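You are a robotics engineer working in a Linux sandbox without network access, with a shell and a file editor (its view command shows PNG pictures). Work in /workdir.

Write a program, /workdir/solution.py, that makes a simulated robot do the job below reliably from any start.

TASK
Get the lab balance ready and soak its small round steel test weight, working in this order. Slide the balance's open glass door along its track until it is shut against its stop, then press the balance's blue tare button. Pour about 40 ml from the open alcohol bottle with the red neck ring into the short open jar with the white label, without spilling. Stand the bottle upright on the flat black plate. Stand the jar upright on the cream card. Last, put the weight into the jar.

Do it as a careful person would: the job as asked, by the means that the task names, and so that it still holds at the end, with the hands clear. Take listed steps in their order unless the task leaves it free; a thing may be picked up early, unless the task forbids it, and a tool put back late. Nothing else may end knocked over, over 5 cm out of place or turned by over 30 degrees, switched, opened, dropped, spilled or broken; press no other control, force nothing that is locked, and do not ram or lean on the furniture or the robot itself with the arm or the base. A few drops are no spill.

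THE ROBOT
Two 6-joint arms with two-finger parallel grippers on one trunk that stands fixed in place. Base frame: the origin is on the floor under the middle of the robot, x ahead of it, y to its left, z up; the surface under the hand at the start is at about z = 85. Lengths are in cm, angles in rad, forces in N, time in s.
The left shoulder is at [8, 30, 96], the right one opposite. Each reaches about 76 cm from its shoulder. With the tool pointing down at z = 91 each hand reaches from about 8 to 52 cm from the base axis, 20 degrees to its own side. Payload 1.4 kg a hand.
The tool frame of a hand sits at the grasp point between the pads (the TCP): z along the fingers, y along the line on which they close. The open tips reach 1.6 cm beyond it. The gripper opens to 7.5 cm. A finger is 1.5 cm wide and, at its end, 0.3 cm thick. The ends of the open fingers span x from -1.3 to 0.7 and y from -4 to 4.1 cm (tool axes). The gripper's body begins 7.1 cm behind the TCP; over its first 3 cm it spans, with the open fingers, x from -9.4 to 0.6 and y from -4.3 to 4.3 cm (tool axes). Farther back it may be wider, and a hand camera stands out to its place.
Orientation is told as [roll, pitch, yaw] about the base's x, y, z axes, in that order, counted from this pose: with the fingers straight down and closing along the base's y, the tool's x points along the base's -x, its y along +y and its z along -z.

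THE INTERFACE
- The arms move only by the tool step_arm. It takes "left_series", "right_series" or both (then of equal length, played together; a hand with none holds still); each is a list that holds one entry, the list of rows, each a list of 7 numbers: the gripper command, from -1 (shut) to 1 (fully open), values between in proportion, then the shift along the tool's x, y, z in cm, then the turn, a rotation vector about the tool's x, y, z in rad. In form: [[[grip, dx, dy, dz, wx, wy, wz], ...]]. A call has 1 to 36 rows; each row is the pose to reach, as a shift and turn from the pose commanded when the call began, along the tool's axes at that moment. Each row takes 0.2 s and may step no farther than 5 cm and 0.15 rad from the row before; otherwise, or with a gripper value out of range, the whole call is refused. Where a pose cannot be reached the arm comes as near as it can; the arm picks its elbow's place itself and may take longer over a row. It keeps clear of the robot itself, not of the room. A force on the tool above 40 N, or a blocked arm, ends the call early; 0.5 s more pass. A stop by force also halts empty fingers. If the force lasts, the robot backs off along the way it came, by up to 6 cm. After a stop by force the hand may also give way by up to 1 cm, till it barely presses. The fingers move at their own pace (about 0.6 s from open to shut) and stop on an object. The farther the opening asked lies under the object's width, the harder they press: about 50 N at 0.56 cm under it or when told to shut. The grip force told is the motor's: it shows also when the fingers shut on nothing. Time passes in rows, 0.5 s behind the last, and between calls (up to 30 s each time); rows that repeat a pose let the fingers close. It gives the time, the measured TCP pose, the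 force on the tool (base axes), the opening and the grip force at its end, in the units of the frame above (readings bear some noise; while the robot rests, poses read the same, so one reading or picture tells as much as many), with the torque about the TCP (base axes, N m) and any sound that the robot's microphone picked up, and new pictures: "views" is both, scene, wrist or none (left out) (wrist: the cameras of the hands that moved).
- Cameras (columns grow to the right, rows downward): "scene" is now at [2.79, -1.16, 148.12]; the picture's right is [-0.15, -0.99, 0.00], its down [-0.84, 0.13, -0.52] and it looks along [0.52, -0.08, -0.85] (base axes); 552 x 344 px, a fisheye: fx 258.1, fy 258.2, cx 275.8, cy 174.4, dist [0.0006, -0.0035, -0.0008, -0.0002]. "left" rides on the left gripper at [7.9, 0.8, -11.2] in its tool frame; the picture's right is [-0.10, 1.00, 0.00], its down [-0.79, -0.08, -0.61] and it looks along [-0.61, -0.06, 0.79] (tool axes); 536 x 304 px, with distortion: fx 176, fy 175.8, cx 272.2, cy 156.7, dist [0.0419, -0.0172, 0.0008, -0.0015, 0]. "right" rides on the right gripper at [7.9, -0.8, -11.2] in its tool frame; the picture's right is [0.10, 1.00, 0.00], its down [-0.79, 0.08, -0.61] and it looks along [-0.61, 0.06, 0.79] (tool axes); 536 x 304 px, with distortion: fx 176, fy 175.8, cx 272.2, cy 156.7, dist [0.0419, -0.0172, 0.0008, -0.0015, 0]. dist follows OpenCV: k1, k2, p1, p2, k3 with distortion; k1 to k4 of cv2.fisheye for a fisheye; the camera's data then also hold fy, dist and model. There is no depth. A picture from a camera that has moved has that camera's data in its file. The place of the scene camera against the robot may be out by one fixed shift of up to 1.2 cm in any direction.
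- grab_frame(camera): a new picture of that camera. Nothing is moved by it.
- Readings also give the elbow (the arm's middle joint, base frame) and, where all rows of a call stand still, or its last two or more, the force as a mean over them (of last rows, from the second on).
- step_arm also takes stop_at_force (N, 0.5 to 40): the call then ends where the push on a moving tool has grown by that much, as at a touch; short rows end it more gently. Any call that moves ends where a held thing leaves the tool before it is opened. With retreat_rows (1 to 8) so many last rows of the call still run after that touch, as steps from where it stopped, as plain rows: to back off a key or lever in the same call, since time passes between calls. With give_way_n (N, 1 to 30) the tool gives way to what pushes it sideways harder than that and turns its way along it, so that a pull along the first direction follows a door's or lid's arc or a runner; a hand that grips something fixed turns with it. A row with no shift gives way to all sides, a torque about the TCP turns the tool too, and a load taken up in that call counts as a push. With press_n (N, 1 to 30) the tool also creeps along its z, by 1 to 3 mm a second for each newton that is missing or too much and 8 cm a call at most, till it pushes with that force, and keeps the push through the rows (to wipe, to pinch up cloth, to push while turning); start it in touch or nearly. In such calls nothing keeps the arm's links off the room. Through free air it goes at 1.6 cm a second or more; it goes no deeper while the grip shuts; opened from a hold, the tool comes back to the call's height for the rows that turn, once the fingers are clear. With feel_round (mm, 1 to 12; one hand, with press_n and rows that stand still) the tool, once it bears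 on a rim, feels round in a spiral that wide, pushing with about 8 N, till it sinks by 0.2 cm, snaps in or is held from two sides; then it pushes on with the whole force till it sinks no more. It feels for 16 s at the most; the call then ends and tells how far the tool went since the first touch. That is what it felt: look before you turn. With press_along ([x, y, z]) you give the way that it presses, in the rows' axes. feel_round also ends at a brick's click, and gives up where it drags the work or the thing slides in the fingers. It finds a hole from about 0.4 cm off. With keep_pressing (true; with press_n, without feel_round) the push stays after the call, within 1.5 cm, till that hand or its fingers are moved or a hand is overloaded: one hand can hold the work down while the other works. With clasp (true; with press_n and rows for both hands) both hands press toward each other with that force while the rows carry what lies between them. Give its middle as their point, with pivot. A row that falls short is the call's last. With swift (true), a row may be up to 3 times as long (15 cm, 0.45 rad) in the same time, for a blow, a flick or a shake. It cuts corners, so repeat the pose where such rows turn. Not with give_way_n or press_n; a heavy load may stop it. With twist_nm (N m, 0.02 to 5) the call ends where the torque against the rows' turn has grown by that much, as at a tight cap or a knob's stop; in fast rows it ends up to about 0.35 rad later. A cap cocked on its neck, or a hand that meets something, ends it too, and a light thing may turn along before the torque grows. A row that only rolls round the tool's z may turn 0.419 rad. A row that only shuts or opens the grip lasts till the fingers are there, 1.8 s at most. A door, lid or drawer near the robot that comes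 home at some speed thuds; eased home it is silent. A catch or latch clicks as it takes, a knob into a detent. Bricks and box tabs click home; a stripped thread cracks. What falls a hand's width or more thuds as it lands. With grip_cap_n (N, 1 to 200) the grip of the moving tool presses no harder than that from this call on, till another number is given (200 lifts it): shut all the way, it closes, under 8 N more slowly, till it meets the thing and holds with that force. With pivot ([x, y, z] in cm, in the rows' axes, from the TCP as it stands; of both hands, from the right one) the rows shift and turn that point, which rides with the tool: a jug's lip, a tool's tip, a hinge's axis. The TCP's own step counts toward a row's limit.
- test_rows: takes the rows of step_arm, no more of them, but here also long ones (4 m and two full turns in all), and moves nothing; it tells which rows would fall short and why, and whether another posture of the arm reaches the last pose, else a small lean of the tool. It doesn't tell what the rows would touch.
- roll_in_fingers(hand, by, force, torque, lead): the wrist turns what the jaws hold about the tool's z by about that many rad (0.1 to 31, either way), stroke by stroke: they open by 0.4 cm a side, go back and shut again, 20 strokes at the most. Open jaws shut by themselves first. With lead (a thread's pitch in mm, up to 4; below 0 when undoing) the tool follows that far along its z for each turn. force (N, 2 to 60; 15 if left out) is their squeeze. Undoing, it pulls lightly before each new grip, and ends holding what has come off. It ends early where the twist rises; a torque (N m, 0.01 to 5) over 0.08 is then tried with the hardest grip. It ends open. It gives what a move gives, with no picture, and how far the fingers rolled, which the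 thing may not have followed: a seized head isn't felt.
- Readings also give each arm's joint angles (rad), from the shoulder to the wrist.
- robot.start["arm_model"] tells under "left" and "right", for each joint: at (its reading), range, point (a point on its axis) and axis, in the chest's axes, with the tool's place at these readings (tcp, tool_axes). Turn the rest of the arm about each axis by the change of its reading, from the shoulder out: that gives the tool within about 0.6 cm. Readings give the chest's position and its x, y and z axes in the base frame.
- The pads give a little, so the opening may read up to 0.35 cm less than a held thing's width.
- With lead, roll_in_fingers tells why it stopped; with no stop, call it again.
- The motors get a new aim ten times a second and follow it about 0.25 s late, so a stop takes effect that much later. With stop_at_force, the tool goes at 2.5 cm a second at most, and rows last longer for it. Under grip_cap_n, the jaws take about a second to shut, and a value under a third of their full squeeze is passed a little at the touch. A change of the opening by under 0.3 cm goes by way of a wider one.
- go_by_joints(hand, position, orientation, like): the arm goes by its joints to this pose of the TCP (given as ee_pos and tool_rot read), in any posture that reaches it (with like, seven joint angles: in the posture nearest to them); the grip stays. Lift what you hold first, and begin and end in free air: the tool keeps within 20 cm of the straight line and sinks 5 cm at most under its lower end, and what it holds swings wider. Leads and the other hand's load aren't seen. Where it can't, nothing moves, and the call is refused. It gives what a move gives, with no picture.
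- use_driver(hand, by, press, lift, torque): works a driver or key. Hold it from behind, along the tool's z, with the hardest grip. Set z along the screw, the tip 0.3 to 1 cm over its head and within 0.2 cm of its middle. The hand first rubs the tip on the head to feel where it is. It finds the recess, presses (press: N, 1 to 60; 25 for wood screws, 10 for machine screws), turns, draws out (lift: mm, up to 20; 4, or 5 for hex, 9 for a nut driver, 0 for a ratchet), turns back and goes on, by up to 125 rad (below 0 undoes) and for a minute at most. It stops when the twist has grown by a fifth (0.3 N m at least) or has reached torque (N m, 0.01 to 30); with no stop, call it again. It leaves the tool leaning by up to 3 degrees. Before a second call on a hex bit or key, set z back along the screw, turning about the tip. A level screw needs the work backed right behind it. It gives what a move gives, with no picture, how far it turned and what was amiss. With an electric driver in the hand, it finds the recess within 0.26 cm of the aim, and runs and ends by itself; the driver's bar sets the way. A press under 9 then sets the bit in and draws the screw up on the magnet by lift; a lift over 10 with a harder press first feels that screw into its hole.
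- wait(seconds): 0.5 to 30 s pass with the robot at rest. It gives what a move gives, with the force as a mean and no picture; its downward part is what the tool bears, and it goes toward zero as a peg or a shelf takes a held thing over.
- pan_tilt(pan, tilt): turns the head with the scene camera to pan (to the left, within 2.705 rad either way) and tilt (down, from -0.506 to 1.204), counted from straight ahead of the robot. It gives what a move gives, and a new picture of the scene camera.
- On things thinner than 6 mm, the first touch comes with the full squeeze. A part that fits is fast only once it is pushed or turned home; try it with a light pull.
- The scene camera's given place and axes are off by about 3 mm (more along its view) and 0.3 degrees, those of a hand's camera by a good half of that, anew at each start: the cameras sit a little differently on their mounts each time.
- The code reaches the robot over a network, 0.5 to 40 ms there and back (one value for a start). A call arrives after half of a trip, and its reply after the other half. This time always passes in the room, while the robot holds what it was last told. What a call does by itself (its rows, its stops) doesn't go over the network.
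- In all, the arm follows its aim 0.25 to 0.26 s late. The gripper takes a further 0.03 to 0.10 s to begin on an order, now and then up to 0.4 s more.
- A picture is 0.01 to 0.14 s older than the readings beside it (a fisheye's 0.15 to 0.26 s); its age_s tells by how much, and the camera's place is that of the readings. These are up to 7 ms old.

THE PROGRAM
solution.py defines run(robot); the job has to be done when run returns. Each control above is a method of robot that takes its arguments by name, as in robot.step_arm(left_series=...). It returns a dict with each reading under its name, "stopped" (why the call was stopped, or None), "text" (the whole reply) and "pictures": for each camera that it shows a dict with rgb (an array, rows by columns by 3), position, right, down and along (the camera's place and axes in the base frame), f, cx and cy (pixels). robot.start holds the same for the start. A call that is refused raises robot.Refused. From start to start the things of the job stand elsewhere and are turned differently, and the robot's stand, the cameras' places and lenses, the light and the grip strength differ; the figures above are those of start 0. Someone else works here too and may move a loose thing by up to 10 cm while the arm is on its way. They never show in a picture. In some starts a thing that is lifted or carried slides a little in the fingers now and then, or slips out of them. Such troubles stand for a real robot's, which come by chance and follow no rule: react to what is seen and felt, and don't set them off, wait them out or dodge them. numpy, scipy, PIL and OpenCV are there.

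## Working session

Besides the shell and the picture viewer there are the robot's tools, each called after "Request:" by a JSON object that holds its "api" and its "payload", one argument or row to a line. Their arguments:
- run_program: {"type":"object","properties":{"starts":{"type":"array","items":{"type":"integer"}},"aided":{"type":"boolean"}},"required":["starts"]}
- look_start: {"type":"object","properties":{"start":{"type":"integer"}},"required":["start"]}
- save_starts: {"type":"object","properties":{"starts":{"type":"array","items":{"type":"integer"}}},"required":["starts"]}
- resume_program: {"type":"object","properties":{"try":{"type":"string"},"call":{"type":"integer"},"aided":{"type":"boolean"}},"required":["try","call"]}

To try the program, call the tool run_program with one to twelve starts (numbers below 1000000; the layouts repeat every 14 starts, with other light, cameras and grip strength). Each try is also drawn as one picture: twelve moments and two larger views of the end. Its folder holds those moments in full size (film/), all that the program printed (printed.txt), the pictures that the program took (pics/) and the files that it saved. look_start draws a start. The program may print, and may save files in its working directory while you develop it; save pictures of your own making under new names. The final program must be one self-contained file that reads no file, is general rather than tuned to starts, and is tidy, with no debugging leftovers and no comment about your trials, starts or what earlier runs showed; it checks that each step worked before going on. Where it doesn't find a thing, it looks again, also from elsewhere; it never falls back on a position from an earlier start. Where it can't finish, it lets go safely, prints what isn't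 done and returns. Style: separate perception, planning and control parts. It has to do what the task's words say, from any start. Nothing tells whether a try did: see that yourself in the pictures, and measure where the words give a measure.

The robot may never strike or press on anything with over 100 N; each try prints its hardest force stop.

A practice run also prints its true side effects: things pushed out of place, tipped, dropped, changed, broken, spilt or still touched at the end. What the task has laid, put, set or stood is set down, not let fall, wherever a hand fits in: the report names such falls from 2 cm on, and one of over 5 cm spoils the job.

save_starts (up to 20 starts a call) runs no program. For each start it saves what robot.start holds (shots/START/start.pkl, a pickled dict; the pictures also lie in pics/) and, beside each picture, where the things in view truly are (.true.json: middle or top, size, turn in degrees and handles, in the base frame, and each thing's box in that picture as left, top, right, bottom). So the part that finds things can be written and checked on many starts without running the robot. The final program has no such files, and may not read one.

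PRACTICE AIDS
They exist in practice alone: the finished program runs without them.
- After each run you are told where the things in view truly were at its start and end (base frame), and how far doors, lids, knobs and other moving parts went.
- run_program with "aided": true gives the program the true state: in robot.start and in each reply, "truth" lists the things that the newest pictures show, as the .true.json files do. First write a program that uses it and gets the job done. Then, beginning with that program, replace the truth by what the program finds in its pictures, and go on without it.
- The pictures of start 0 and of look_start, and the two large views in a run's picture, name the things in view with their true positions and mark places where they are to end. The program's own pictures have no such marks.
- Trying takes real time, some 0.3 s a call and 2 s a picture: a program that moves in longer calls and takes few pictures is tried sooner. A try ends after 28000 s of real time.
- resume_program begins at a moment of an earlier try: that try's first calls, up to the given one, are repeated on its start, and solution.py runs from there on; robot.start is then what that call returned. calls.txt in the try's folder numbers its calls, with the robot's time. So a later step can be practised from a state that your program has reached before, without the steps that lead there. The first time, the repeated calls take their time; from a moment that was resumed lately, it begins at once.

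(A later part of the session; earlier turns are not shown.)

```bash
cd /workdir && ls && wc -l src/*.py
```

```text
build.sh
dev
pics
runs
shots
solution.py
src
start0
tab.py
   202 src/0_base.py
    43 src/1a_camera.py
   127 src/1b_bodies.py
   168 src/1c_edges.py
    72 src/1d_belief.py
   175 src/1e_colours.py
   353 src/1f_scene.py
   194 src/2a_model.py
   391 src/2b_plan.py
   141 src/3_control.py
   568 src/4_job.py
  2434 total
```

```bash
cd /workdir && cat src/4_job.py
```

```text
# ======================================================================================
# The job
# ======================================================================================

class Dropped(Failed):
    """The held thing has left the fingers, or has slid down in them onto the bench."""


class Worker:
    """Looks, moves, takes and sets down, using the three parts above."""

    HEAD_TILT = 0.85
    EMPTY = 0.3
    CARRYING_STEP = 4.0

    def __init__(self, robot):
        self.link = Link(robot)
        chest = np.array(robot.start["chest position"])
        self.scene = Scene({side: Kinematics(robot.start["arm_model"][side], chest) for side in SIDES},
                           {side: self.link.pose(side) for side in SIDES})
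        self.arms = {side: Arm(self.link, self.scene.arms[side]) for side in SIDES}
        self.pan, self.calibrated, self.newest = 0.0, set(), {}
        self.origin = self.last_hold = None

    @property
    def world(self):
        return World(self.scene)

    @property
    def planner(self):
        return Planner(self.world)

    def place(self, name):
        return self.scene.thing(name).pose.p

    def hold(self, arm):
        """How this arm holds a thing, or None."""
        held = self.scene.held
        if held and held.side == arm.side:
            return Hold.of(held.name, self.scene.thing(held.name).pose, arm.pose)
        return None

    def check_hold(self):
        """Raise Dropped if the opening or the newest picture tells of a slip since the last check."""
        if self.scene.held:
            arm = self.arms[self.scene.held.side]
            hold = self.hold(arm)
            (opening, foot), self.last_hold = self.last_hold, (arm.opening, hold.foot)
            height = hold.height(arm.pose) if arm.pose.R[2] @ hold.axis > 0.93 else np.inf
            if (arm.opening < self.EMPTY or (opening - arm.opening > 0.4 and height < 4)
                    or (norm(hold.foot - foot) > 0.8 and height < 0.7)):
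                raise Dropped(f"the {hold.name} slipped out of the fingers")

    def picture(self, source):
        self.check_hold()
        return Look(source, self.link.call("grab_frame", camera=source)["pictures"][source])

    def look(self, source):
        """Observe with a camera, unless that was done since the robot last moved."""
        key = source, self.link.readings["time"]
        if key not in self.newest:
            self.newest = {key: self.picture(source)}
            self.scene.observe(self.newest[key])
            self.check_hold()
            self.scene.find_moved(self.newest[key])
        return self.newest[key]

    def head_pictures(self):
        """Pictures from the head's camera: straight at the bench first, then turned other ways."""
        for turn, tilt in ((0, 0), (-0.35, -0.1), (0.35, -0.1), (0, 0.2)):
            reply = self.link.call("pan_tilt", pan=self.pan + turn, tilt=self.HEAD_TILT + tilt)
            yield Look("scene", reply["pictures"]["scene"])

    def face_bench(self):
        if norm(np.array(self.link.readings["head pan, tilt"]) - (self.pan, self.HEAD_TILT)) > 0.05:
            self.link.call("pan_tilt", pan=self.pan, tilt=self.HEAD_TILT)

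    def survey(self):
        """Take the hands up and out of the view, and find the things."""
        for arm in self.arms.values():
            start = level(arm.pose.p)
            arm.move(Pose(start + UP * (BENCH + 12.5), arm.pose.R),
                     Pose(start + (-10, 0, BENCH + 16), aim(0, 28 * DEG)), speed=18.0)
            arm.follow(sweep(arm.kinematics, arm.pose, parked(arm.kinematics)), speed=18.0)
        self.pan = mat_bearing(next(self.head_pictures()).view)
        for look in self.head_pictures():
            self.scene.survey(look)
            if set(TEMPLATES) - set(self.scene.rests) <= {"beaker"}:
                break
        self.face_bench()
        if "balance" not in self.scene.rests:
            raise Failed("the balance cannot be found")

    def search(self, name):
        """Look for a thing all over the bench, with the head's camera and then with the hands'."""
        known = name in self.scene.rests
        around = self.place(name if known else "balance")
        for arm in self.arms.values():
            self.withdraw(arm, BENCH + 18)
        found = any(self.scene.find(look, name, around, radius)
                    for look in self.head_pictures() for radius in ((14.0, 35.0) if known else (80.0,)))
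        self.face_bench()
        for arm in sorted(self.arms.values(), key=lambda arm: norm(arm.kinematics.base - around)):
            for pose in [] if found or self.hold(arm) else self.planner.lookouts(arm.side, around):
                self.travel(self.ready(arm.side), pose)
                look = self.look(arm.side)
                if self.scene.find(look, name, around, 25.0):
                    return
        if not found:
            raise Failed(f"the {name} cannot be found")

    def confirm(self, name, arm=None):
        """Whether a thing is still in its place. If it is not, it is found anew."""
        if name not in self.scene.rests:
            self.search(name)
            return False
        before, looks = self.place(name), []
        for source in ([arm.side] if arm else []) + ["scene"]:
            looks.append(self.look(source))
            if looks[-1].seen[name]:
                break
        else:
            if arm and looks[0].seen[name] is False and self.scene.find(looks[0], name, before):
                self.scene.observe(looks[0])
            elif any(look.seen[name] is False for look in looks):
                self.search(name)
                return False
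            else:
                self.scene.find(looks[-1], name, before, elsewhere=True)
        return norm(self.place(name) - before) < 1.5

    def inspect_weight(self):
        """See from near by whether the weight stands or lies, and which way."""
        for _ in range(3):
            plan = self.planner.near_look(self.place("weight"))
            if plan is None:
                raise Failed("the weight is out of reach")
            arm = self.ready(plan.side)
            self.open_hand(arm, GRIPS["weight"][0])
            self.travel(arm, near_look_pose(self.place("weight"), plan.R))
            if self.scene.find(self.look(arm.side), "weight", self.place("weight"), 8.0):
                return
            self.search("weight")
        raise Failed("the weight cannot be seen from near by")

    def open_hand(self, arm, width):
        """Set the empty fingers to a width, drawing them back first if they would have little room."""
        if self.planner.room(arm.side, through(arm.pose, arm.pose), width).min() < 2 and width > arm.opening + 0.5:
            arm.move(self.planner.escape(arm.side, arm.pose, arm.opening), speed=8.0)
        arm.set_opening(width)

    def travel(self, arm, goal, watched=None, lowest=0.0):
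        """Go to a pose by a free way; False if, seen from on the way, the watched thing has moved."""
        for _ in range(4):
            hold = self.hold(arm)
            path = self.planner.route(arm.side, arm.pose, goal, arm.opening, hold, lowest)
            if path is None:
                arm.move(self.planner.escape(arm.side, arm.pose, arm.opening, hold), speed=6.0)
                continue
            to_go = lengths_along(path)[-1] - lengths_along(path)
            halts = [np.argmax(to_go < rest) for rest in (18, 8) if watched and to_go[0] > rest + 5]
            for first, last in zip([0] + halts, halts + [len(to_go)]):
                if first and not self.confirm(watched, arm):
                    return False
                part = at(path, slice(first, last + 1))
                arrived = self._carry(arm, part) if hold else arm.follow(part, 18.0, 0.7)
                if not arrived:
                    break
            if arrived or norm(arm.pose.p - goal.p) < 1.5:
                return True
        raise Failed(f"the {arm.side} hand cannot get to where it is needed")

    def _carry(self, arm, path):
        """Follow a path with a thing; a vessel goes in short steps, lest it slide down and be dragged unseen."""
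        gone = lengths_along(path)
        steps = 1 if self.scene.held.name == "weight" else int(gone[-1] / self.CARRYING_STEP) + 1
        halts = sorted(set(np.searchsorted(gone, np.arange(1, steps) * gone[-1] / steps)) - {len(gone) - 1})
        for first, last in zip([0] + halts, halts + [len(gone)]):
            if first:
                self.look(arm.side)
            arrived = arm.follow(at(path, slice(first, last + 1)), 8.0, 0.45)
            self.check_hold()
            if not arrived:
                return False
        return True

    def align(self, arm, goal, watched=None, tolerance=0.2):
        """Bring the tool to goal() by turns of moving and looking; False if the watched thing has moved."""
        for _ in range(3):
            arm.settle(goal(), 0.7 * tolerance, tries=3)
            if not watched:
                self.look(arm.side)
            elif not self.confirm(watched, arm):
                return False
            if norm(arm.pose.p - goal().p) < tolerance:
                break
        return norm(arm.pose.p - goal().p) < 3 * tolerance

    def _over_origin(self, arm, height):
        """The pose that has the held thing so high over the spot from which it was taken."""
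        hold, (spot, R) = self.hold(arm), self.origin
        return hold.over(spot + height * UP, R if hold.name == "weight" else hold.upright(bearing(R[:, 2])))

    def withdraw(self, arm, lowest=0.0):
        """Take an arm out of the way: to where it waits, or with a thing to where that was taken."""
        hold = self.hold(arm)
        goal = self._over_origin(arm, CARRYING_HEIGHTS[hold.name]) if hold else parked(arm.kinematics)
        if norm(arm.pose.p - goal.p) + 10 * norm(rotvec(arm.pose.R @ goal.R.T)) > 3:
            self.travel(arm, goal, lowest=0.0 if hold else lowest)

    def ready(self, side):
        """The arm of this side, with the other out of its way and its errors known."""
        arm = self.arms[side]
        for other in self.arms.values():
            if other is not arm and not self.hold(other):
                self.withdraw(other)
        if side not in self.calibrated:
            good = 0
            for pose in self.planner.lookouts(side, self.place("balance")):
                self.travel(arm, pose)
                good += self.scene.calibrate(self.picture(side))
                if good == 2:
                    break
            if not good:
                raise Failed(f"the {side} hand's camera does not show the things where they should be")
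            self.calibrated.add(side)
        return arm

    def holding(self, name, *uses):
        """The arm that holds a thing, which is picked up first if need be, in a way that suits these uses."""
        for attempt in range(9):
            if self.scene.held:
                return self.arms[self.scene.held.side]
            if name == "weight" and (attempt or name in self.scene.handled):
                self.inspect_weight()
            else:
                self.confirm(name)
            toppled = lies(self.scene.thing(name).pose)
            grasp = None if toppled else self.planner.take(name, uses)
            remedy = None if grasp else Planner.righting if toppled else Planner.fetching
            grasp = grasp or self.planner.take(name, [remedy])
            if grasp is None:
                raise Failed(f"no hand can take the {name} in a way that serves")
            arm = self.ready(grasp.side)
            self.open_hand(arm, GRIPS[name][0])
            if self.travel(arm, shifted(grasp.near, self.place(name) - grasp.foot), name):
                self._grip(arm, name, grasp)
            if remedy and self.scene.held:
                self._resettle(arm, remedy)
        raise Failed(f"the {name} could not be picked up")

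    def _resettle(self, arm, remedy):
        """Set the held thing down as remedy(planner, side, hold) plans, so that it can be taken in a better way."""
        plan = remedy(self.planner, arm.side, self.hold(arm))
        if plan is not None:
            self.origin = Pose(plan.spot, plan.R)
        self.empty_hands()

    def _grip(self, arm, name, grasp):
        """Slide the fingers round a thing, shut them and lift it; the hand goes back if that fails."""
        def goal(share):
            return shifted(between(grasp.near, grasp.pose, share), self.place(name) - grasp.foot)

        if not self.align(arm, partial(goal, 0), name, 0.4):
            return
        near = goal(0)
        if all(self.align(arm, partial(goal, share), name) for share in (0.5, 1)) and self._shut_on(arm, name):
            self.origin = Pose(level(self.place(name)) + BENCH * UP, arm.pose.R)
            self.scene.take(arm.side, name)
            self.last_hold = arm.opening, self.hold(arm).foot
            arm.move(shifted(arm.pose, CARRYING_HEIGHTS[name] * UP), speed=4.0, force=UP * LOADS[name])
            self.look(arm.side)
        elif norm(arm.pose.p - near.p) < 12:
            arm.move(near, speed=6.0)

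    def _shut_on(self, arm, name):
        """Shut the fingers on a thing; False, with the fingers open again, if they do not stop at its width."""
        toppled = lies(self.scene.thing(name).pose)
        for _ in range(3):
            arm.set_opening(0, grip_cap_n=SQUEEZES[name])
            miss = arm.opening - (2 * SHAPES[name].radius if toppled else WIDTHS[name])
            if -0.8 < miss < 0.45:
                return True
            arm.set_opening(GRIPS[name][0])
            if name != "weight" or toppled or miss < 0:
                break
            # The tips have met the weight's body instead of its head.
            arm.move(shifted(arm.pose, 0.25 * UP), speed=2.0)
        return False

    def set_down(self, arm, pose):
        """Lower the held thing, which pose(height) has so high over its place; let go and draw the hand back."""
        name = self.scene.held.name
        self.align(arm, partial(pose, 0.7), tolerance=0.25)
        for depth in (0.2, 0.6, 1.2):
            arm.move(pose(-depth), speed=2.0, force=(0, 0, 0))
            self.look(arm.side)
            if arm.pose.p[2] < pose(0.3).p[2]:
                break
        self.scene.release(0.25, self.hold(arm).height(pose(0)))
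        arm.move(arm.pose, fresh=True)
        arm.set_opening(GRIPS[name][0])
        arm.move(backed_off(name, shifted(arm.pose, 0.2 * UP)), speed=5.0)

    def empty_hands(self):
        """Put what is held back where it was taken."""
        self.check_hold()
        if self.scene.held:
            arm = self.arms[self.scene.held.side]
            self.withdraw(arm)
            self.set_down(arm, partial(self._over_origin, arm))

    def recover(self):
        """After a slip: let go of the thing, draw the hand back and find the thing again."""
        arm, name = self.arms[self.scene.held.side], self.scene.held.name
        self.scene.release(1.5)
        if arm.opening > self.EMPTY:
            arm.move(arm.pose, force=(0, 0, 0), fresh=True)
            arm.set_opening(GRIPS[name][0])
        clear = shifted(arm.pose, 6 * UP) if name == "weight" else backed_off(name, arm.pose)
        for _ in range(3):
            if arm.move(clear, speed=5.0, force=(0, 0, 0), fresh=True):
                break
        self.search(name)

    def persist(self, step):
        """Do a step, beginning it anew after each slip."""
        for _ in range(5):
            try:
                return step()
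            except Dropped:
                self.recover()
        raise Failed("things keep slipping out of the fingers")

    def stand_down(self):
        """Set down what is held, and take both hands clear of the bench."""
        self.empty_hands()
        for arm in self.arms.values():
            self.withdraw(arm)


class Job(Worker):
    """The steps of the task. Each checks its result, tries again if need be, and raises Failed at last."""

    def shut_door(self):
        for _ in range(4):
            plan = self.planner.door()
            if plan is None:
                raise Failed("no hand reaches the door's knob")
            arm = self.ready(plan.side)
            if self._push_door(arm, plan.R):
                return
        raise Failed("the door does not stay shut")

    def _push_door(self, arm, R):
        def pose(behind, out):
            """Behind the knob as it stands now."""
            return behind_knob(self.world.balance, R, self.world.balance.gap + behind, out)

        def at_stop(short, out=0.0):
            return behind_knob(self.world.balance, R, short, out)

        arm.set_opening(3.0)
        self.travel(arm, pose(1.2, 6))
        self.align(arm, partial(pose, 1.2, 5), tolerance=0.6)
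        self.align(arm, partial(pose, 1.2, 2.5), tolerance=0.3)
        arm.set_opening(0)
        self.align(arm, partial(pose, 1.2, 0))
        along = self.world.balance.axes[:, 0]
        if self.world.balance.gap > 2.5:
            arm.move(at_stop(2.0), speed=4.0)
            self.scene.expect_gap((at_stop(0).p - arm.pose.p) @ along, 0.4)
            self.look(arm.side)
        arm.move(at_stop(0.8), speed=1.0)
        arm.move(at_stop(-0.2), speed=0.35)
        arm.move(at_stop(-0.2), speed=0.4, force=2.5 * along)
        short = (at_stop(0).p - arm.pose.p) @ along
        stopped = abs(short) < 0.7
        self.scene.expect_gap(0, 0.3 if stopped else 3.0)
        arm.move(at_stop(short + 0.3), speed=3.0, force=(0, 0, 0), fresh=True)
        arm.move(at_stop(short + 1.0, 0.2), at_stop(short + 1.2, 5), speed=5.0)
        arm.set_opening(3.0)
        for source in (arm.side, "scene"):
            if self.look(source).seen.get("knob"):
                return stopped and self.world.balance.gap < 0.4
        self.scene.expect_gap(Balance.TRACK / 2, 3.0)
        self.withdraw(arm)
        return self.look("scene").seen.get("knob") and self.world.balance.gap < 0.4

    def tare(self):
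        for force in (4.5, 5.5, 6.5, 8.0):
            plan = self.planner.button()
            if plan is None:
                raise Failed("no hand reaches the tare button")
            if self._press_button(self.ready(plan.side), plan.R, force):
                return
        raise Failed("the tare button does not click")

    def _press_button(self, arm, R, force):
        def pose(height):
            return over_button(self.world.balance, R, height)

        normal = self.world.balance.axes @ Balance.PANEL_NORMAL
        arm.set_opening(3.0)
        self.travel(arm, pose(4))
        self.align(arm, partial(pose, 4), tolerance=0.6)
        self.align(arm, partial(pose, 2), tolerance=0.25)
        arm.set_opening(0)
        aligned, clicks = self.align(arm, partial(pose, 0.9), tolerance=0.17), self.link.clicks
        if aligned:
            arm.move(pose(-0.2), speed=1.5)
            arm.move(pose(-0.2), speed=2.0, force=-force * normal)
            arm.move(pose(0.3), speed=4.0, force=(0, 0, 0), fresh=True)
        arm.move(pose(4), speed=6.0)
        return self.link.clicks > clicks

    def pour(self):
        self.confirm("jar")
        self.confirm("plate")
        for _ in range(6):
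            arm = self.holding("bottle", Planner.pour, Planner.placing)
            hold = self.hold(arm)
            plan = self._holds_well(arm, hold) and self.planner.pour(arm.side, hold)
            if not plan:
                self.empty_hands()
            elif self.travel(arm, plan.pose(hold, self.place("jar"), 0.0), "jar"):
                poured, jar = self._pour_out(arm, plan, hold)
                if self._tilt() > 10 * DEG:
                    self._tip(arm, plan, jar, 0.0, 0.5)
                if poured:
                    return
        raise Failed("the bottle's lip could not be brought over the jar")

    def _holds_well(self, arm, planned):
        """Whether the fingers still have the bottle by its belly, about as it was planned for."""
        hold = self.hold(arm)
        return (arm.opening > WIDTHS["bottle"] - 0.6 and -hold.foot @ hold.axis < 9.6
                and norm(hold.foot - planned.foot) < 1.2)

    def _tilt(self):
        return np.arccos(self.scene.thing("bottle").pose.R[2, 2].clip(-1, 1))

    def _tip(self, arm, plan, jar, tilt, spin):
        path = plan.pose(self.hold(arm), jar, np.linspace(self._tilt(), tilt, 16))
        arm.follow(blended(arm.pose, path), 6.0, spin)

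    def _pour_out(self, arm, plan, planned):
        """Tip the bottle until it can keep no more than is to stay in it. Tells whether it did, and over what place."""
        def pose(tilt):
            return plan.pose(self.hold(arm), self.place("jar"), tilt)

        for tilt, tolerance in ((0, 0.8), (35, 0.6), (55, 0.35), (71, 0.2)):
            jar = self.place("jar")
            self._tip(arm, plan, jar, tilt * DEG, 0.35)
            if not (self.align(arm, partial(pose, tilt * DEG), "jar", tolerance) and self._holds_well(arm, planned)):
                return False, jar
        goal = FIRST_DROP + AMOUNT / POURED_PER_TILT
        for _ in range(6):
            self._tip(arm, plan, self.place("jar"), min(goal, max(self._tilt() + 3 * DEG, FIRST_DROP + 2 * DEG)), 0.05)
            self.look(arm.side)
            if self._tilt() > goal - 0.3 * DEG:
                self.link.call("wait", seconds=4.0)
                self.look(arm.side)
                if self._tilt() > goal - 0.5 * DEG:
                    break
        poured = (self._tilt() - FIRST_DROP) * POURED_PER_TILT
        if abs(poured - AMOUNT) > 10:
            print(f"About {poured:.0f} ml were poured, not {AMOUNT:.0f}.")
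        return True, self.place("jar")

    def stand(self, name):
        """Stand a thing on the middle of its support."""
        support = SUPPORTS[name]
        for _ in range(6):
            self.confirm(support)
            if not self.scene.held and self.confirm(name) and self._stands(name):
                return
            arm = self.holding(name, Planner.placing)
            plan = self.planner.placing(arm.side, self.hold(arm))
            if plan is None:
                self.empty_hands()
                continue

            def pose(height):
                return self.hold(arm).standing(self.world.top(support) + height * UP, plan.heading)

            above = partial(pose, CARRYING_HEIGHTS[name])
            if self.travel(arm, above(), support) and self.align(arm, above, support, 0.4):
                self.set_down(arm, pose)
                if self.confirm(name, arm) and self._stands(name):
                    return
        raise Failed(f"the {name} does not stand on the {support}")

    def _stands(self, name):
        off = within(self.scene.thing(SUPPORTS[name]).pose, self.place(name))[:2]
        return (abs(off) < np.array(FLATS[SUPPORTS[name]][:2]) / 2 - SHAPES[name].radius + 0.8).all()

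    def soak(self):
        for _ in range(5):
            if not self._stands("jar"):
                self.empty_hands()
                self.stand("jar")
            arm = self.holding("weight", Planner.dipping)
            plan = self.planner.dipping(arm.side, self.hold(arm))
            if plan is None:
                self.empty_hands()
            elif self._dip(arm, plan):
                return
        raise Failed("the weight could not be lowered into the jar")

    def _dip(self, arm, plan):
        """Carry the weight low to the jar, lift it over the rim, lower it as far as the fingers fit, and let go."""
        def pose(share):
            return between(*plan.poses(self.hold(arm), self.place("jar")), share)

        beside = self.planner.beside_jar(arm.side, self.hold(arm), arm.pose, plan.R)
        if beside is not None and not (self.travel(arm, beside, "jar") and self.confirm("jar", arm)):
            return False
        self.travel(arm, pose(0))
        above = pose(0)
        try:
            inside = all(self.align(arm, partial(pose, share), "jar", 0.18) for share in (0, 0.25, 0.65, 1))
        except Dropped:
            # From over the mouth, it can only have fallen into the jar.
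            inside = norm(level(self.place("weight") - self.place("jar"))) < 1
            if not inside:
                raise
        if inside:
            self._let_go_in_jar(arm)
        if norm(level(arm.pose.p - above.p)) < 3:
            arm.move(Pose(level(arm.pose.p) + UP * above.p[2], arm.pose.R), speed=4.0)
        return inside

    def _let_go_in_jar(self, arm):
        """Open no wider than needed and shut again, so that the fingers do not catch in the mouth."""
        self.scene.forget("weight")
        for wider in (0.4, 0.7, 1.0):
            arm.set_opening(WIDTHS["weight"] + wider)
            arm.set_opening(0)
            if arm.opening < self.EMPTY:
                return
        raise Failed("the weight sticks to the fingers")

    def review(self):
        """With the hands clear, see that the bottle and the jar are still where they belong."""
        self.stand_down()
        for name in SUPPORTS:
            self.confirm(name)
            if not self._stands(name):
                self.stand(name)


def run(robot):
    job = Job(robot)
    steps = [("find the things", job.survey), ("shut the door", job.shut_door), ("tare the balance", job.tare),
             ("pour the alcohol", job.pour), ("stand the bottle on the plate", partial(job.stand, "bottle")),
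             ("stand the jar on the card", partial(job.stand, "jar")), ("put the weight into the jar", job.soak),
             ("check the result", job.review)]
    try:
        while steps:
            job.persist(steps[0][1])
            steps.pop(0)
    except Exception as failure:
        print(f"Stopped, as {failure}. Not done: {'; '.join(name for name, _ in steps)}.")
    try:
        job.persist(job.stand_down)
    except Exception as failure:
        print(f"The hands may not be clear, as {failure}.")
```

```bash
cd /workdir && cat src/1f_scene.py src/1d_belief.py
```

```text
def spreads(turn, shift):
    return np.r_[np.full(3, turn * DEG), np.full(3, shift)]


def adjusted(belief, frame, name):
    """A frame moved by a small unknown turn and shift along its own axes."""
    change, (p, R) = belief[name], frame.pose
    return Frame(joined(frame.pose, Pose(change[3:], rot(change[:3]))),
                 frame.effects + [(name, np.vstack([turns(p, R.T), slides(R.T)]))])


class TrueArm:
    """Where an arm truly is: its readings, with what the belief holds of their errors."""

    OFFSETS = np.array([0.4, 0.35, 0.15, 2.3, 1.9, 2.4]) * DEG
    SAG = np.array([0, 0.95, 1.4, 1.5, 8.5, 0]) * 1e-2 * DEG
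    HAND_MIDDLE = np.array([-3.0, 0.0, -12.0])
    DRIFT = spreads(0.12, 0.12)

    def __init__(self, belief, side, kinematics, reading):
        self.belief, self.side, self.kinematics = belief, side, kinematics
        self.reading, self.opening = reading, OPEN
        belief.reset((side, "base"), 0, spreads(0.55, 1.0))
        belief.reset((side, "offsets"), 0, self.OFFSETS)
        belief.reset((side, "drift"), 0, self.DRIFT)
        belief.reset((side, "mount"), 0, spreads(0.17, 0.17))
        # The readings are calibrated to give the tool's place, though not its turn, in the first posture.
        tool = self.tool()
        gains = belief.motions(tool.effects, tool.pose.p)[3:]
        belief.learn(gains, np.eye(3) / 0.5 ** 2, (reading.p - tool.pose.p) / 0.5 ** 2, 0)

    def note(self, reading, opening):
        """Take in new readings; the farther the arm has moved, the less is known of their error."""
        keep = np.exp(-norm(self.kinematics.joints(reading) - self.kinematics.joints(self.reading)) / 0.3)
        self.belief.loosen((self.side, "drift"), self.DRIFT * np.sqrt(1 - keep ** 2), keep)
        self.reading, self.opening = reading, opening

    def tool(self, reading=None):
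        """The frame of the tool when the readings give this pose."""
        reading, kinematics = reading or self.reading, self.kinematics
        joints = kinematics.joints(reading)
        plain, points, axes = kinematics.forward(joints)
        sag = self.SAG * (np.cross(axes, carried(plain, self.HAND_MIDDLE) - points) @ -UP)
        bent, points, axes = kinematics.forward(joints + sag + self.belief[self.side, "offsets"])
        base = adjusted(self.belief, Frame(Pose(kinematics.base, np.eye(3)), []), (self.side, "base"))
        pose = joined(base.pose, shifted(joined(bent, relative(plain, reading)), -kinematics.base))
        frame = Frame(pose, base.effects + [((self.side, "offsets"), turns(points, axes))])
        return adjusted(self.belief, frame, (self.side, "drift"))

    def reading_for(self, pose):
        """What the readings give when the tool truly has this pose."""
        reading = pose
        for _ in range(3):
            reading = joined(reading, relative(self.tool(reading).pose, pose))
        return reading

    def camera(self, view):
        tool = self.tool()
        frame = Frame(joined(tool.pose, relative(self.reading, view.pose)), tool.effects)
        return adjusted(self.belief, frame, (self.side, "mount"))

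    def bodies(self):
        pose = self.tool().pose
        return [(hand_body(self.opening), pose), (forearm_body(self.kinematics.posture(pose)[1]), STANDING)]


Held = namedtuple("Held", "side name pose")


class Look:
    """One picture, from the camera named source; seen tells of each thing whether it was in its place."""

    def __init__(self, source, picture):
        self.source, self.view = source, View(picture)
        self.edges, self.seen = Edges(self.view), {}


class Scene:
    """Estimates from the pictures where the things, the hands and the cameras truly are."""

    def __init__(self, kinematics, readings):
        self.belief = Belief()
        self.belief.reset("head", 0, spreads(0.35, 0.6))
        self.arms = {side: TrueArm(self.belief, side, kinematics[side], readings[side]) for side in SIDES}
        self.rests, self.handled = {}, set()
        self.held = self.bench = self.clutter = None

    def resting(self):
        """The names of the known things that are in no hand."""
        return [name for name in self.rests if not (self.held and name == self.held.name)]

    def camera(self, look):
        if look.source in SIDES:
            return self.arms[look.source].camera(look.view)
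        return adjusted(self.belief, Frame(look.view.pose, []), "head")

    def thing(self, name):
        if self.held and name == self.held.name:
            tool = adjusted(self.belief, self.arms[self.held.side].tool(), "held")
            return Frame(joined(tool.pose, self.held.pose), tool.effects)
        owner = "balance" if name in ("button", "knob") else name
        x, y, yaw = self.belief[owner]
        pose = Pose(np.array([x, y, BENCH]), rot(UP * yaw))
        effects = [(owner, np.vstack([slides(np.eye(3)[:2]), turns(pose.p, UP[None])]))]
        if name == "knob":
            pose = shifted(pose, -self.belief["gap"] * pose.R[:, 0])
            effects.append(("gap", slides(-pose.R.T[:1])))
        return Frame(joined(pose, self.rests[owner]), effects)

    def expect(self, name, place, spread, rest=STANDING):
        """Believe a thing to be at place (x, y, yaw), resting on the bench in this way."""
        self.belief.reset(name, place, (spread, spread, 5 * DEG))
        self.rests[name] = rest

    def expect_gap(self, gap, spread):
        """Believe the door to stand open by so much."""
        self.belief.reset("gap", gap, [spread])

    def take(self, side, name):
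        """The thing is now between the pads, which have centred it."""
        thing = relative(self.arms[side].tool().pose, self.thing(name).pose)
        square = swing(thing.R[:, 2], unit(thing.R[:, 2] * (1, 0, 1)))
        self.held = Held(side, name, Pose(square @ thing.p * (1, 0, 1), square @ thing.R))
        self.belief.reset("held", 0, (0.4 * DEG, 0.6 * DEG, 0.4 * DEG, 0.1, 0.05, 0.1))
        self.handled.add(name)

    def release(self, spread, height=0.0):
        """The held thing now rests this high over the bench, about below where it was held."""
        name, pose = self.held.name, self.thing(self.held.name).pose
        self.held = None
        if name == "weight" and lies(pose):
            self.expect(name, (*(pose.p + WEIGHT_MIDDLE * pose.R[:, 2])[:2], bearing(pose.R[:, 2])), spread, LYING)
        else:
            self.expect(name, (*pose.p[:2], 0), spread, shifted(STANDING, height * UP))

    def forget(self, name):
        """The thing is no longer in a hand or on the bench."""
        self.held = None if self.held and self.held.name == name else self.held
        self.rests.pop(name, None)

    def _solids(self, but):
        """The arms and the things that can hide another."""
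        names = {"balance", "bottle", "jar", "weight"} & set(self.rests) - {but}
        return ([(BODIES[name], self.thing(name).pose) for name in names]
                + [body for arm in self.arms.values() for body in arm.bodies()])

    def _orient(self, look):
        """Learn the camera's turn from upright lines and from those along the bench and the balance."""
        camera, ends = self.camera(look), look.edges.segments()
        far = camera.pose.p + 150 * look.view.sights(ends.mean(1)) @ camera.pose.R.T
        others = [(BODIES[name], self.thing(name).pose) for name in FLATS if name in self.rests]
        for body, pose in self._solids("balance") + others:
            free = ~body.covers(within(pose, camera.pose.p), within(pose, far), 0.5)
            ends, far = ends[free], far[free]
        if len(ends) >= 8:
            gains = np.vstack([self.belief.gains(camera.effects)[:3], self.belief.gains([("room", [[1.0]])]),
                               self.belief.gains([("balance", UP[:, None])])])
            doubt = np.eye(5) * (0.15 * DEG) ** 2
            directions = [self.belief["room"][0], self.belief["balance"][2]]
            evidence = fit_directions(ends, directions, self.belief.about(gains) + doubt, look.view, camera.pose)
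            self.belief.learn(gains, *evidence, doubt)

    def _match(self, look, name, loose=0):
        """Fit a thing near its believed place, loosened by these spreads; also gives a way to learn from it."""
        camera = self.camera(look)
        if name == "fingers":
            arm = self.arms[look.source]
            thing, body = arm.tool(), fingertips_body(arm.opening)
        else:
            thing, body = self.thing(name), BODIES[name]
        solids = self._solids("balance" if name in ("button", "knob") else name)

        def hidden(points):
            if name == "fingers":
                return within(thing.pose, points)[:, 2] < -1.3
            return np.any([solid.covers(within(pose, camera.pose.p), within(pose, points), 0.15)
                           for solid, pose in solids], 0)

        fit = OutlineFit(look.edges, camera.pose, body, thing.pose, hidden)
        gains = self.belief.motions(thing.effects, fit.middle) - self.belief.motions(camera.effects, fit.middle)
        doubt = np.diag(spreads(0.1 + body.error / body.size / DEG, body.error + 0.3 / fit.scale) ** 2)
        match = fit.match(self.belief.about(gains) + doubt + np.diag(np.zeros(6) + np.square(loose)))
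        if name in SHAPES:
            # The edges of glass and of bright steel tell little of a thing's size, and so of its range.
            doubt[3:, 3:] += 0.025 ** 2 * np.outer(fit.middle - camera.pose.p, fit.middle - camera.pose.p)
        return match, lambda: self.belief.learn(gains, match.information, match.pull, doubt)

    def _fits(self, name, match):
        return match.quality > LEAST_QUALITY["lying weight" if name == "weight" and lies(match.pose) else name]

    def _sight(self, look, name):
        """Whether a thing is in its place (None if too little of it would show), learning from it if so."""
        match, learn = self._match(look, name)
        if self._fits(name, match) and match.shown > 0.25:
            learn()
            return True
        return False if match.shown > 0.55 else None

    def _sight_held(self, look):
        """Like _sight, for the held thing, which may have slid in the fingers."""
        name, tool = self.held.name, self.arms[self.held.side].tool().pose
        before, body = self.thing(name).pose, BODIES[name]
        firm, learn = self._match(look, name)
        downward = np.r_[spreads(4, 0.1)[:5], 0.4 + 0.25 * body.size]
        for slide, margin in ((downward, 0.07), (spreads(7, 0.7), 0.15)):
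            loose = self._match(look, name, slide)[0] if firm.quality < 0.92 - margin else firm
            if loose.quality > max(firm.quality + margin, LEAST_QUALITY[name]) and (
                    norm(carried(loose.pose, body.middle) - carried(before, body.middle)) > 0.25
                    or norm(loose.pose.R[:, 2] - before.R[:, 2]) > 0.25 / body.size):
                self.held = self.held._replace(pose=relative(tool, loose.pose))
                self.belief.reset("held", 0, spreads(2, 0.2))
                firm, learn = self._match(look, name)
        if firm.quality <= LEAST_QUALITY[name] and name != "weight" and self._find_in_hand(look):
            firm, learn = self._match(look, name)
        if firm.quality > LEAST_QUALITY[name]:
            learn()
        return firm.quality > LEAST_QUALITY[name]

    def _find_in_hand(self, look):
        """Search for the held thing where it would be if it had slid far down and swung."""
        held, tool, matches = self.held, self.arms[self.held.side].tool().pose, []
        pose, pads = joined(tool, held.pose), tool.R[:, 1]
        for drop, pitch, roll in product((1.0, 2.2, 3.4), (-14, 0, 14), (-10, 0, 10)):
            turn = rot((pitch * pads + roll * np.cross(pads, UP)) * DEG)
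            foot = pose.p - drop * UP
            self.held = held._replace(pose=relative(tool, Pose(tool.p + turn @ (foot - tool.p), turn @ pose.R)))
            matches.append(self._match(look, held.name, spreads(5, 0.6))[0])
        best = max(matches, key=lambda match: match.quality * (match.shown > 0.5))
        found = best.shown > 0.5 and best.quality > LEAST_QUALITY[held.name] + 0.1
        self.held = held._replace(pose=relative(tool, best.pose)) if found else held
        if found:
            self.belief.reset("held", 0, spreads(2, 0.2))
        return found

    def _dipping(self):
        """Whether the held thing hangs in the jar, whose glass and label make its outline deceptive."""
        if self.held.name != "weight":
            return False
        foot = within(self.thing("jar").pose, self.thing("weight").pose.p)
        return norm(foot[:2]) < MOUTH_RADIUS and foot[2] < SHAPES["jar"].height - 0.8

    def observe(self, look):
        """Learn from all that a picture shows of the things that are known."""
        holds = self.held and self.held.side == look.source
        if look.source in SIDES and not holds and self.arms[look.source].opening > 2.5:
            self._sight(look, "fingers")
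        if holds and not self._dipping():
            look.seen[self.held.name] = self._sight_held(look)
        self._orient(look)
        eye, balance = self.camera(look).pose.p, self.thing("balance").pose
        names = sorted(self.resting(), key=lambda name: norm(self.thing(name).pose.p - eye) + 99 * (name == "beaker"))
        if unit(within(balance, eye) - Balance.BUTTON) @ Balance.PANEL_NORMAL > 0.35:
            names.append("button")
        if within(balance, eye)[1] > Balance.KNOB_SHUT[1]:
            names.append("knob")
        for name in names:
            if name in self.rests:
                self.belief.loosen(name, (0.02, 0.02, 0.03 * DEG))
            look.seen[name] = self._sight(look, name)

    def calibrate(self, look):
        """Observe with a hand's camera whose error is little known, but only if the things then fit."""
        belief = self.belief.copy()
        self.observe(look)
        seen = [answer for name, answer in look.seen.items() if answer is not None and name != "beaker"]
        good = sum(seen) >= max(2, 0.7 * len(seen))
        if not good:
            self.belief.restore(belief)
        return good

    def _materials(self, look, but):
        """The picture's colour classes, with the known things and all beside the bench counted as clear."""
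        camera, view = self.camera(look).pose, look.view
        classes = colour_classes(view, camera)
        flats = [(BODIES[name], self.thing(name).pose) for name in FLATS if name in self.rests and name != but]
        known = np.max([silhouette(view, camera, body, pose) for body, pose in self._solids(but) + flats], 0)
        known = cv2.dilate(known, np.ones((3, 3), np.uint8))
        rays = view.sights(np.moveaxis(np.indices(view.size), 0, -1)).swapaxes(0, 1) @ camera.R.T
        spots = camera.p + rays * ((BENCH - camera.p[2]) / np.minimum(rays[..., 2:], -0.01))
        beside = np.zeros_like(known) if self.bench is None else ~self.bench.holds(spots)
        explained = np.float32(known | beside)
        for material in ("white", "grey", "steel", "glint"):
            classes[material] *= 1 - 0.5 * explained
        return dict(classes, clear=np.maximum(classes["mat"], 0.8 * explained))

    def _possible(self, look, name, feet):
        """Those of these places on the bench where the picture could show the thing."""
        feet = feet[self.bench.holds(feet, 2.5)]
        for other in set(self.rests) & {"balance", "bottle", "jar", "beaker"} - {name} if name in SHAPES else ():
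            local = within(self.thing(other).pose, feet + 4 * UP)
            feet = feet[~np.any([part.holds(local, SHAPES[name].radius - 0.8) for part in BODIES[other].parts], 0)]
        if name == "weight":
            # Much else looks like a small grey blob, so keep to the hands' reach and to what was free mat.
            feet = feet[np.min([norm(feet - arm.kinematics.base) for arm in self.arms.values()], 0) < 67]
            if look.source == "scene" and name in self.rests and self.clutter:
                feet = feet[self.clutter.distance(feet + UP) > 0.5]
        return feet

    def find(self, look, name, around=None, radius=14.0, elsewhere=False):
        """Search a picture for a thing: all over the bench, round a point, or there but not at it."""
        camera, template, by_hand = self.camera(look).pose, TEMPLATES[name], look.source in SIDES
        feet = self._possible(look, name, bench_grid(np.array([35.0, 0, 0]), 80, template.step) if around is None
                              else bench_grid(around, radius, template.step))
        classes, belief, rests, options = self._materials(look, name), self.belief.copy(), dict(self.rests), []
        for spot, score in likely_places(look.view, camera, classes, template, feet):
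            if score < template.least - 0.2 * by_hand or (elsewhere and norm(spot[:2] - around[:2]) < 2.5):
                continue
            postures = [(spot + (0, 0, yaw * DEG), STANDING) for yaw in (range(-12, 13, 3) if template.span else [0])]
            if name == "weight" and score > template.least and (by_hand or name in self.handled):
                postures.append((lying_place(look.view, camera, classes, spot), LYING))
            for place, rest in postures:
                self.expect(name, place, 0.4 * template.step + 0.3, rest)
                match = self._match(look, name)[0]
                if self._fits(name, match) and match.shown > 0.4:
                    options.append((score + match.quality, place, rest))
        if not options:
            self.belief.restore(belief)
            self.rests = rests
            return False
        _, place, rest = max(options, key=lambda option: option[0])
        self.expect(name, place, 0.4 * template.step + 0.3, rest)
        learn = self._match(look, name)[1]
        self.belief.loosen(name, (4, 4, 10 * DEG))
        learn()
        look.seen[name] = True
        return True

    def find_moved(self, look):
        """Search an observed picture for the loose things that were not in their places."""
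        by_hand = look.source in SIDES
        for name in self.resting():
            if look.seen[name] is False and (name in ("bottle", "jar") if by_hand else name != "balance"):
                self.find(look, name, self.thing(name).pose.p, 4.0 if by_hand else 14.0)
        if "beaker" not in self.rests and not by_hand:
            self.find(look, "beaker")

    def survey(self, look):
        """Find in a picture of the head's camera what is not known yet."""
        camera = self.camera(look).pose
        corners = mat_corners(look.view, camera, colour_classes(look.view, camera))
        self.bench = Convex(corners if self.bench is None else np.vstack([corners, self.bench.corners]))
        for name in TEMPLATES:
            if name not in self.rests:
                self.find(look, name)
        if "room" not in self.belief and "balance" in self.rests:
            self.belief.reset("room", main_direction(look.edges, camera), [1.5 * DEG])
            self.expect_gap(0.7 * Balance.TRACK, 3.0)
        if "balance" in self.rests:
            self.observe(look)
            camera = self.camera(look).pose
            self.clutter = Clutter(look.view, camera, self._materials(look, None), self.bench)


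class Belief:
    """A Kalman filter over named groups of unknowns."""

    def __init__(self):
        self.index, self.mean, self.covariance = {}, np.zeros(0), np.zeros((0, 0))

    def __getitem__(self, name):
        return self.mean[self.index[name]]

    def __contains__(self, name):
        return name in self.index

    def copy(self):
        return dict(self.index), self.mean.copy(), self.covariance.copy()

    def restore(self, copy):
        self.index, self.mean, self.covariance = copy

    def reset(self, name, mean, spread):
        """Start a group anew."""
        if name not in self.index:
            self.index[name] = slice(len(self.mean), len(self.mean) + len(spread))
            self.mean, self.covariance = np.pad(self.mean, (0, len(spread))), np.pad(self.covariance, (0, len(spread)))
        self.loosen(name, spread, keep=0.0)
        self.mean[self.index[name]] = mean

    def loosen(self, name, spread, keep=1.0):
        """Let a group have changed by chance; keep is the share of its value that stays."""
        part = self.index[name]
        keep = np.broadcast_to(keep, len(spread))
        self.mean[part] *= keep
        self.covariance[part] *= keep[:, None]
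        self.covariance[:, part] *= keep
        self.covariance[part, part] += np.diag(np.square(spread))

    def gains(self, effects):
        """A matrix from all unknowns to some quantity, from (name, rows of effects) pairs."""
        matrix = np.zeros((len(effects[0][1][0]), len(self.mean)))
        for name, rows in effects:
            matrix[:, self.index[name]] += np.transpose(rows)
        return matrix

    def motions(self, effects, point):
        """The gains of a frame's turn and of the shift of this point on it."""
        gains = self.gains(effects)
        gains[3:] += np.cross(gains[:3].T, point).T
        return gains

    def about(self, gains):
        return gains @ self.covariance @ gains.T

    def learn(self, gains, information, pull, doubt):
        """Take in a measurement of gains @ change, with a further error of covariance doubt."""
        covariance = self.about(gains) + doubt
        blend = self.covariance @ gains.T @ np.linalg.inv(np.eye(len(pull)) + information @ covariance)
        self.mean = self.mean + blend @ pull
        self.covariance = self.covariance - blend @ information @ gains @ self.covariance
        self.covariance = (self.covariance + self.covariance.T) / 2


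# A pose, and for each unknown that it depends on, the motions (turn, shift of the origin) that it causes.
Frame = namedtuple("Frame", "pose effects")


def turns(point, axes):
    return np.c_[axes, np.cross(point, axes)]


def slides(axes):
    return np.c_[np.zeros_like(axes), axes]
```

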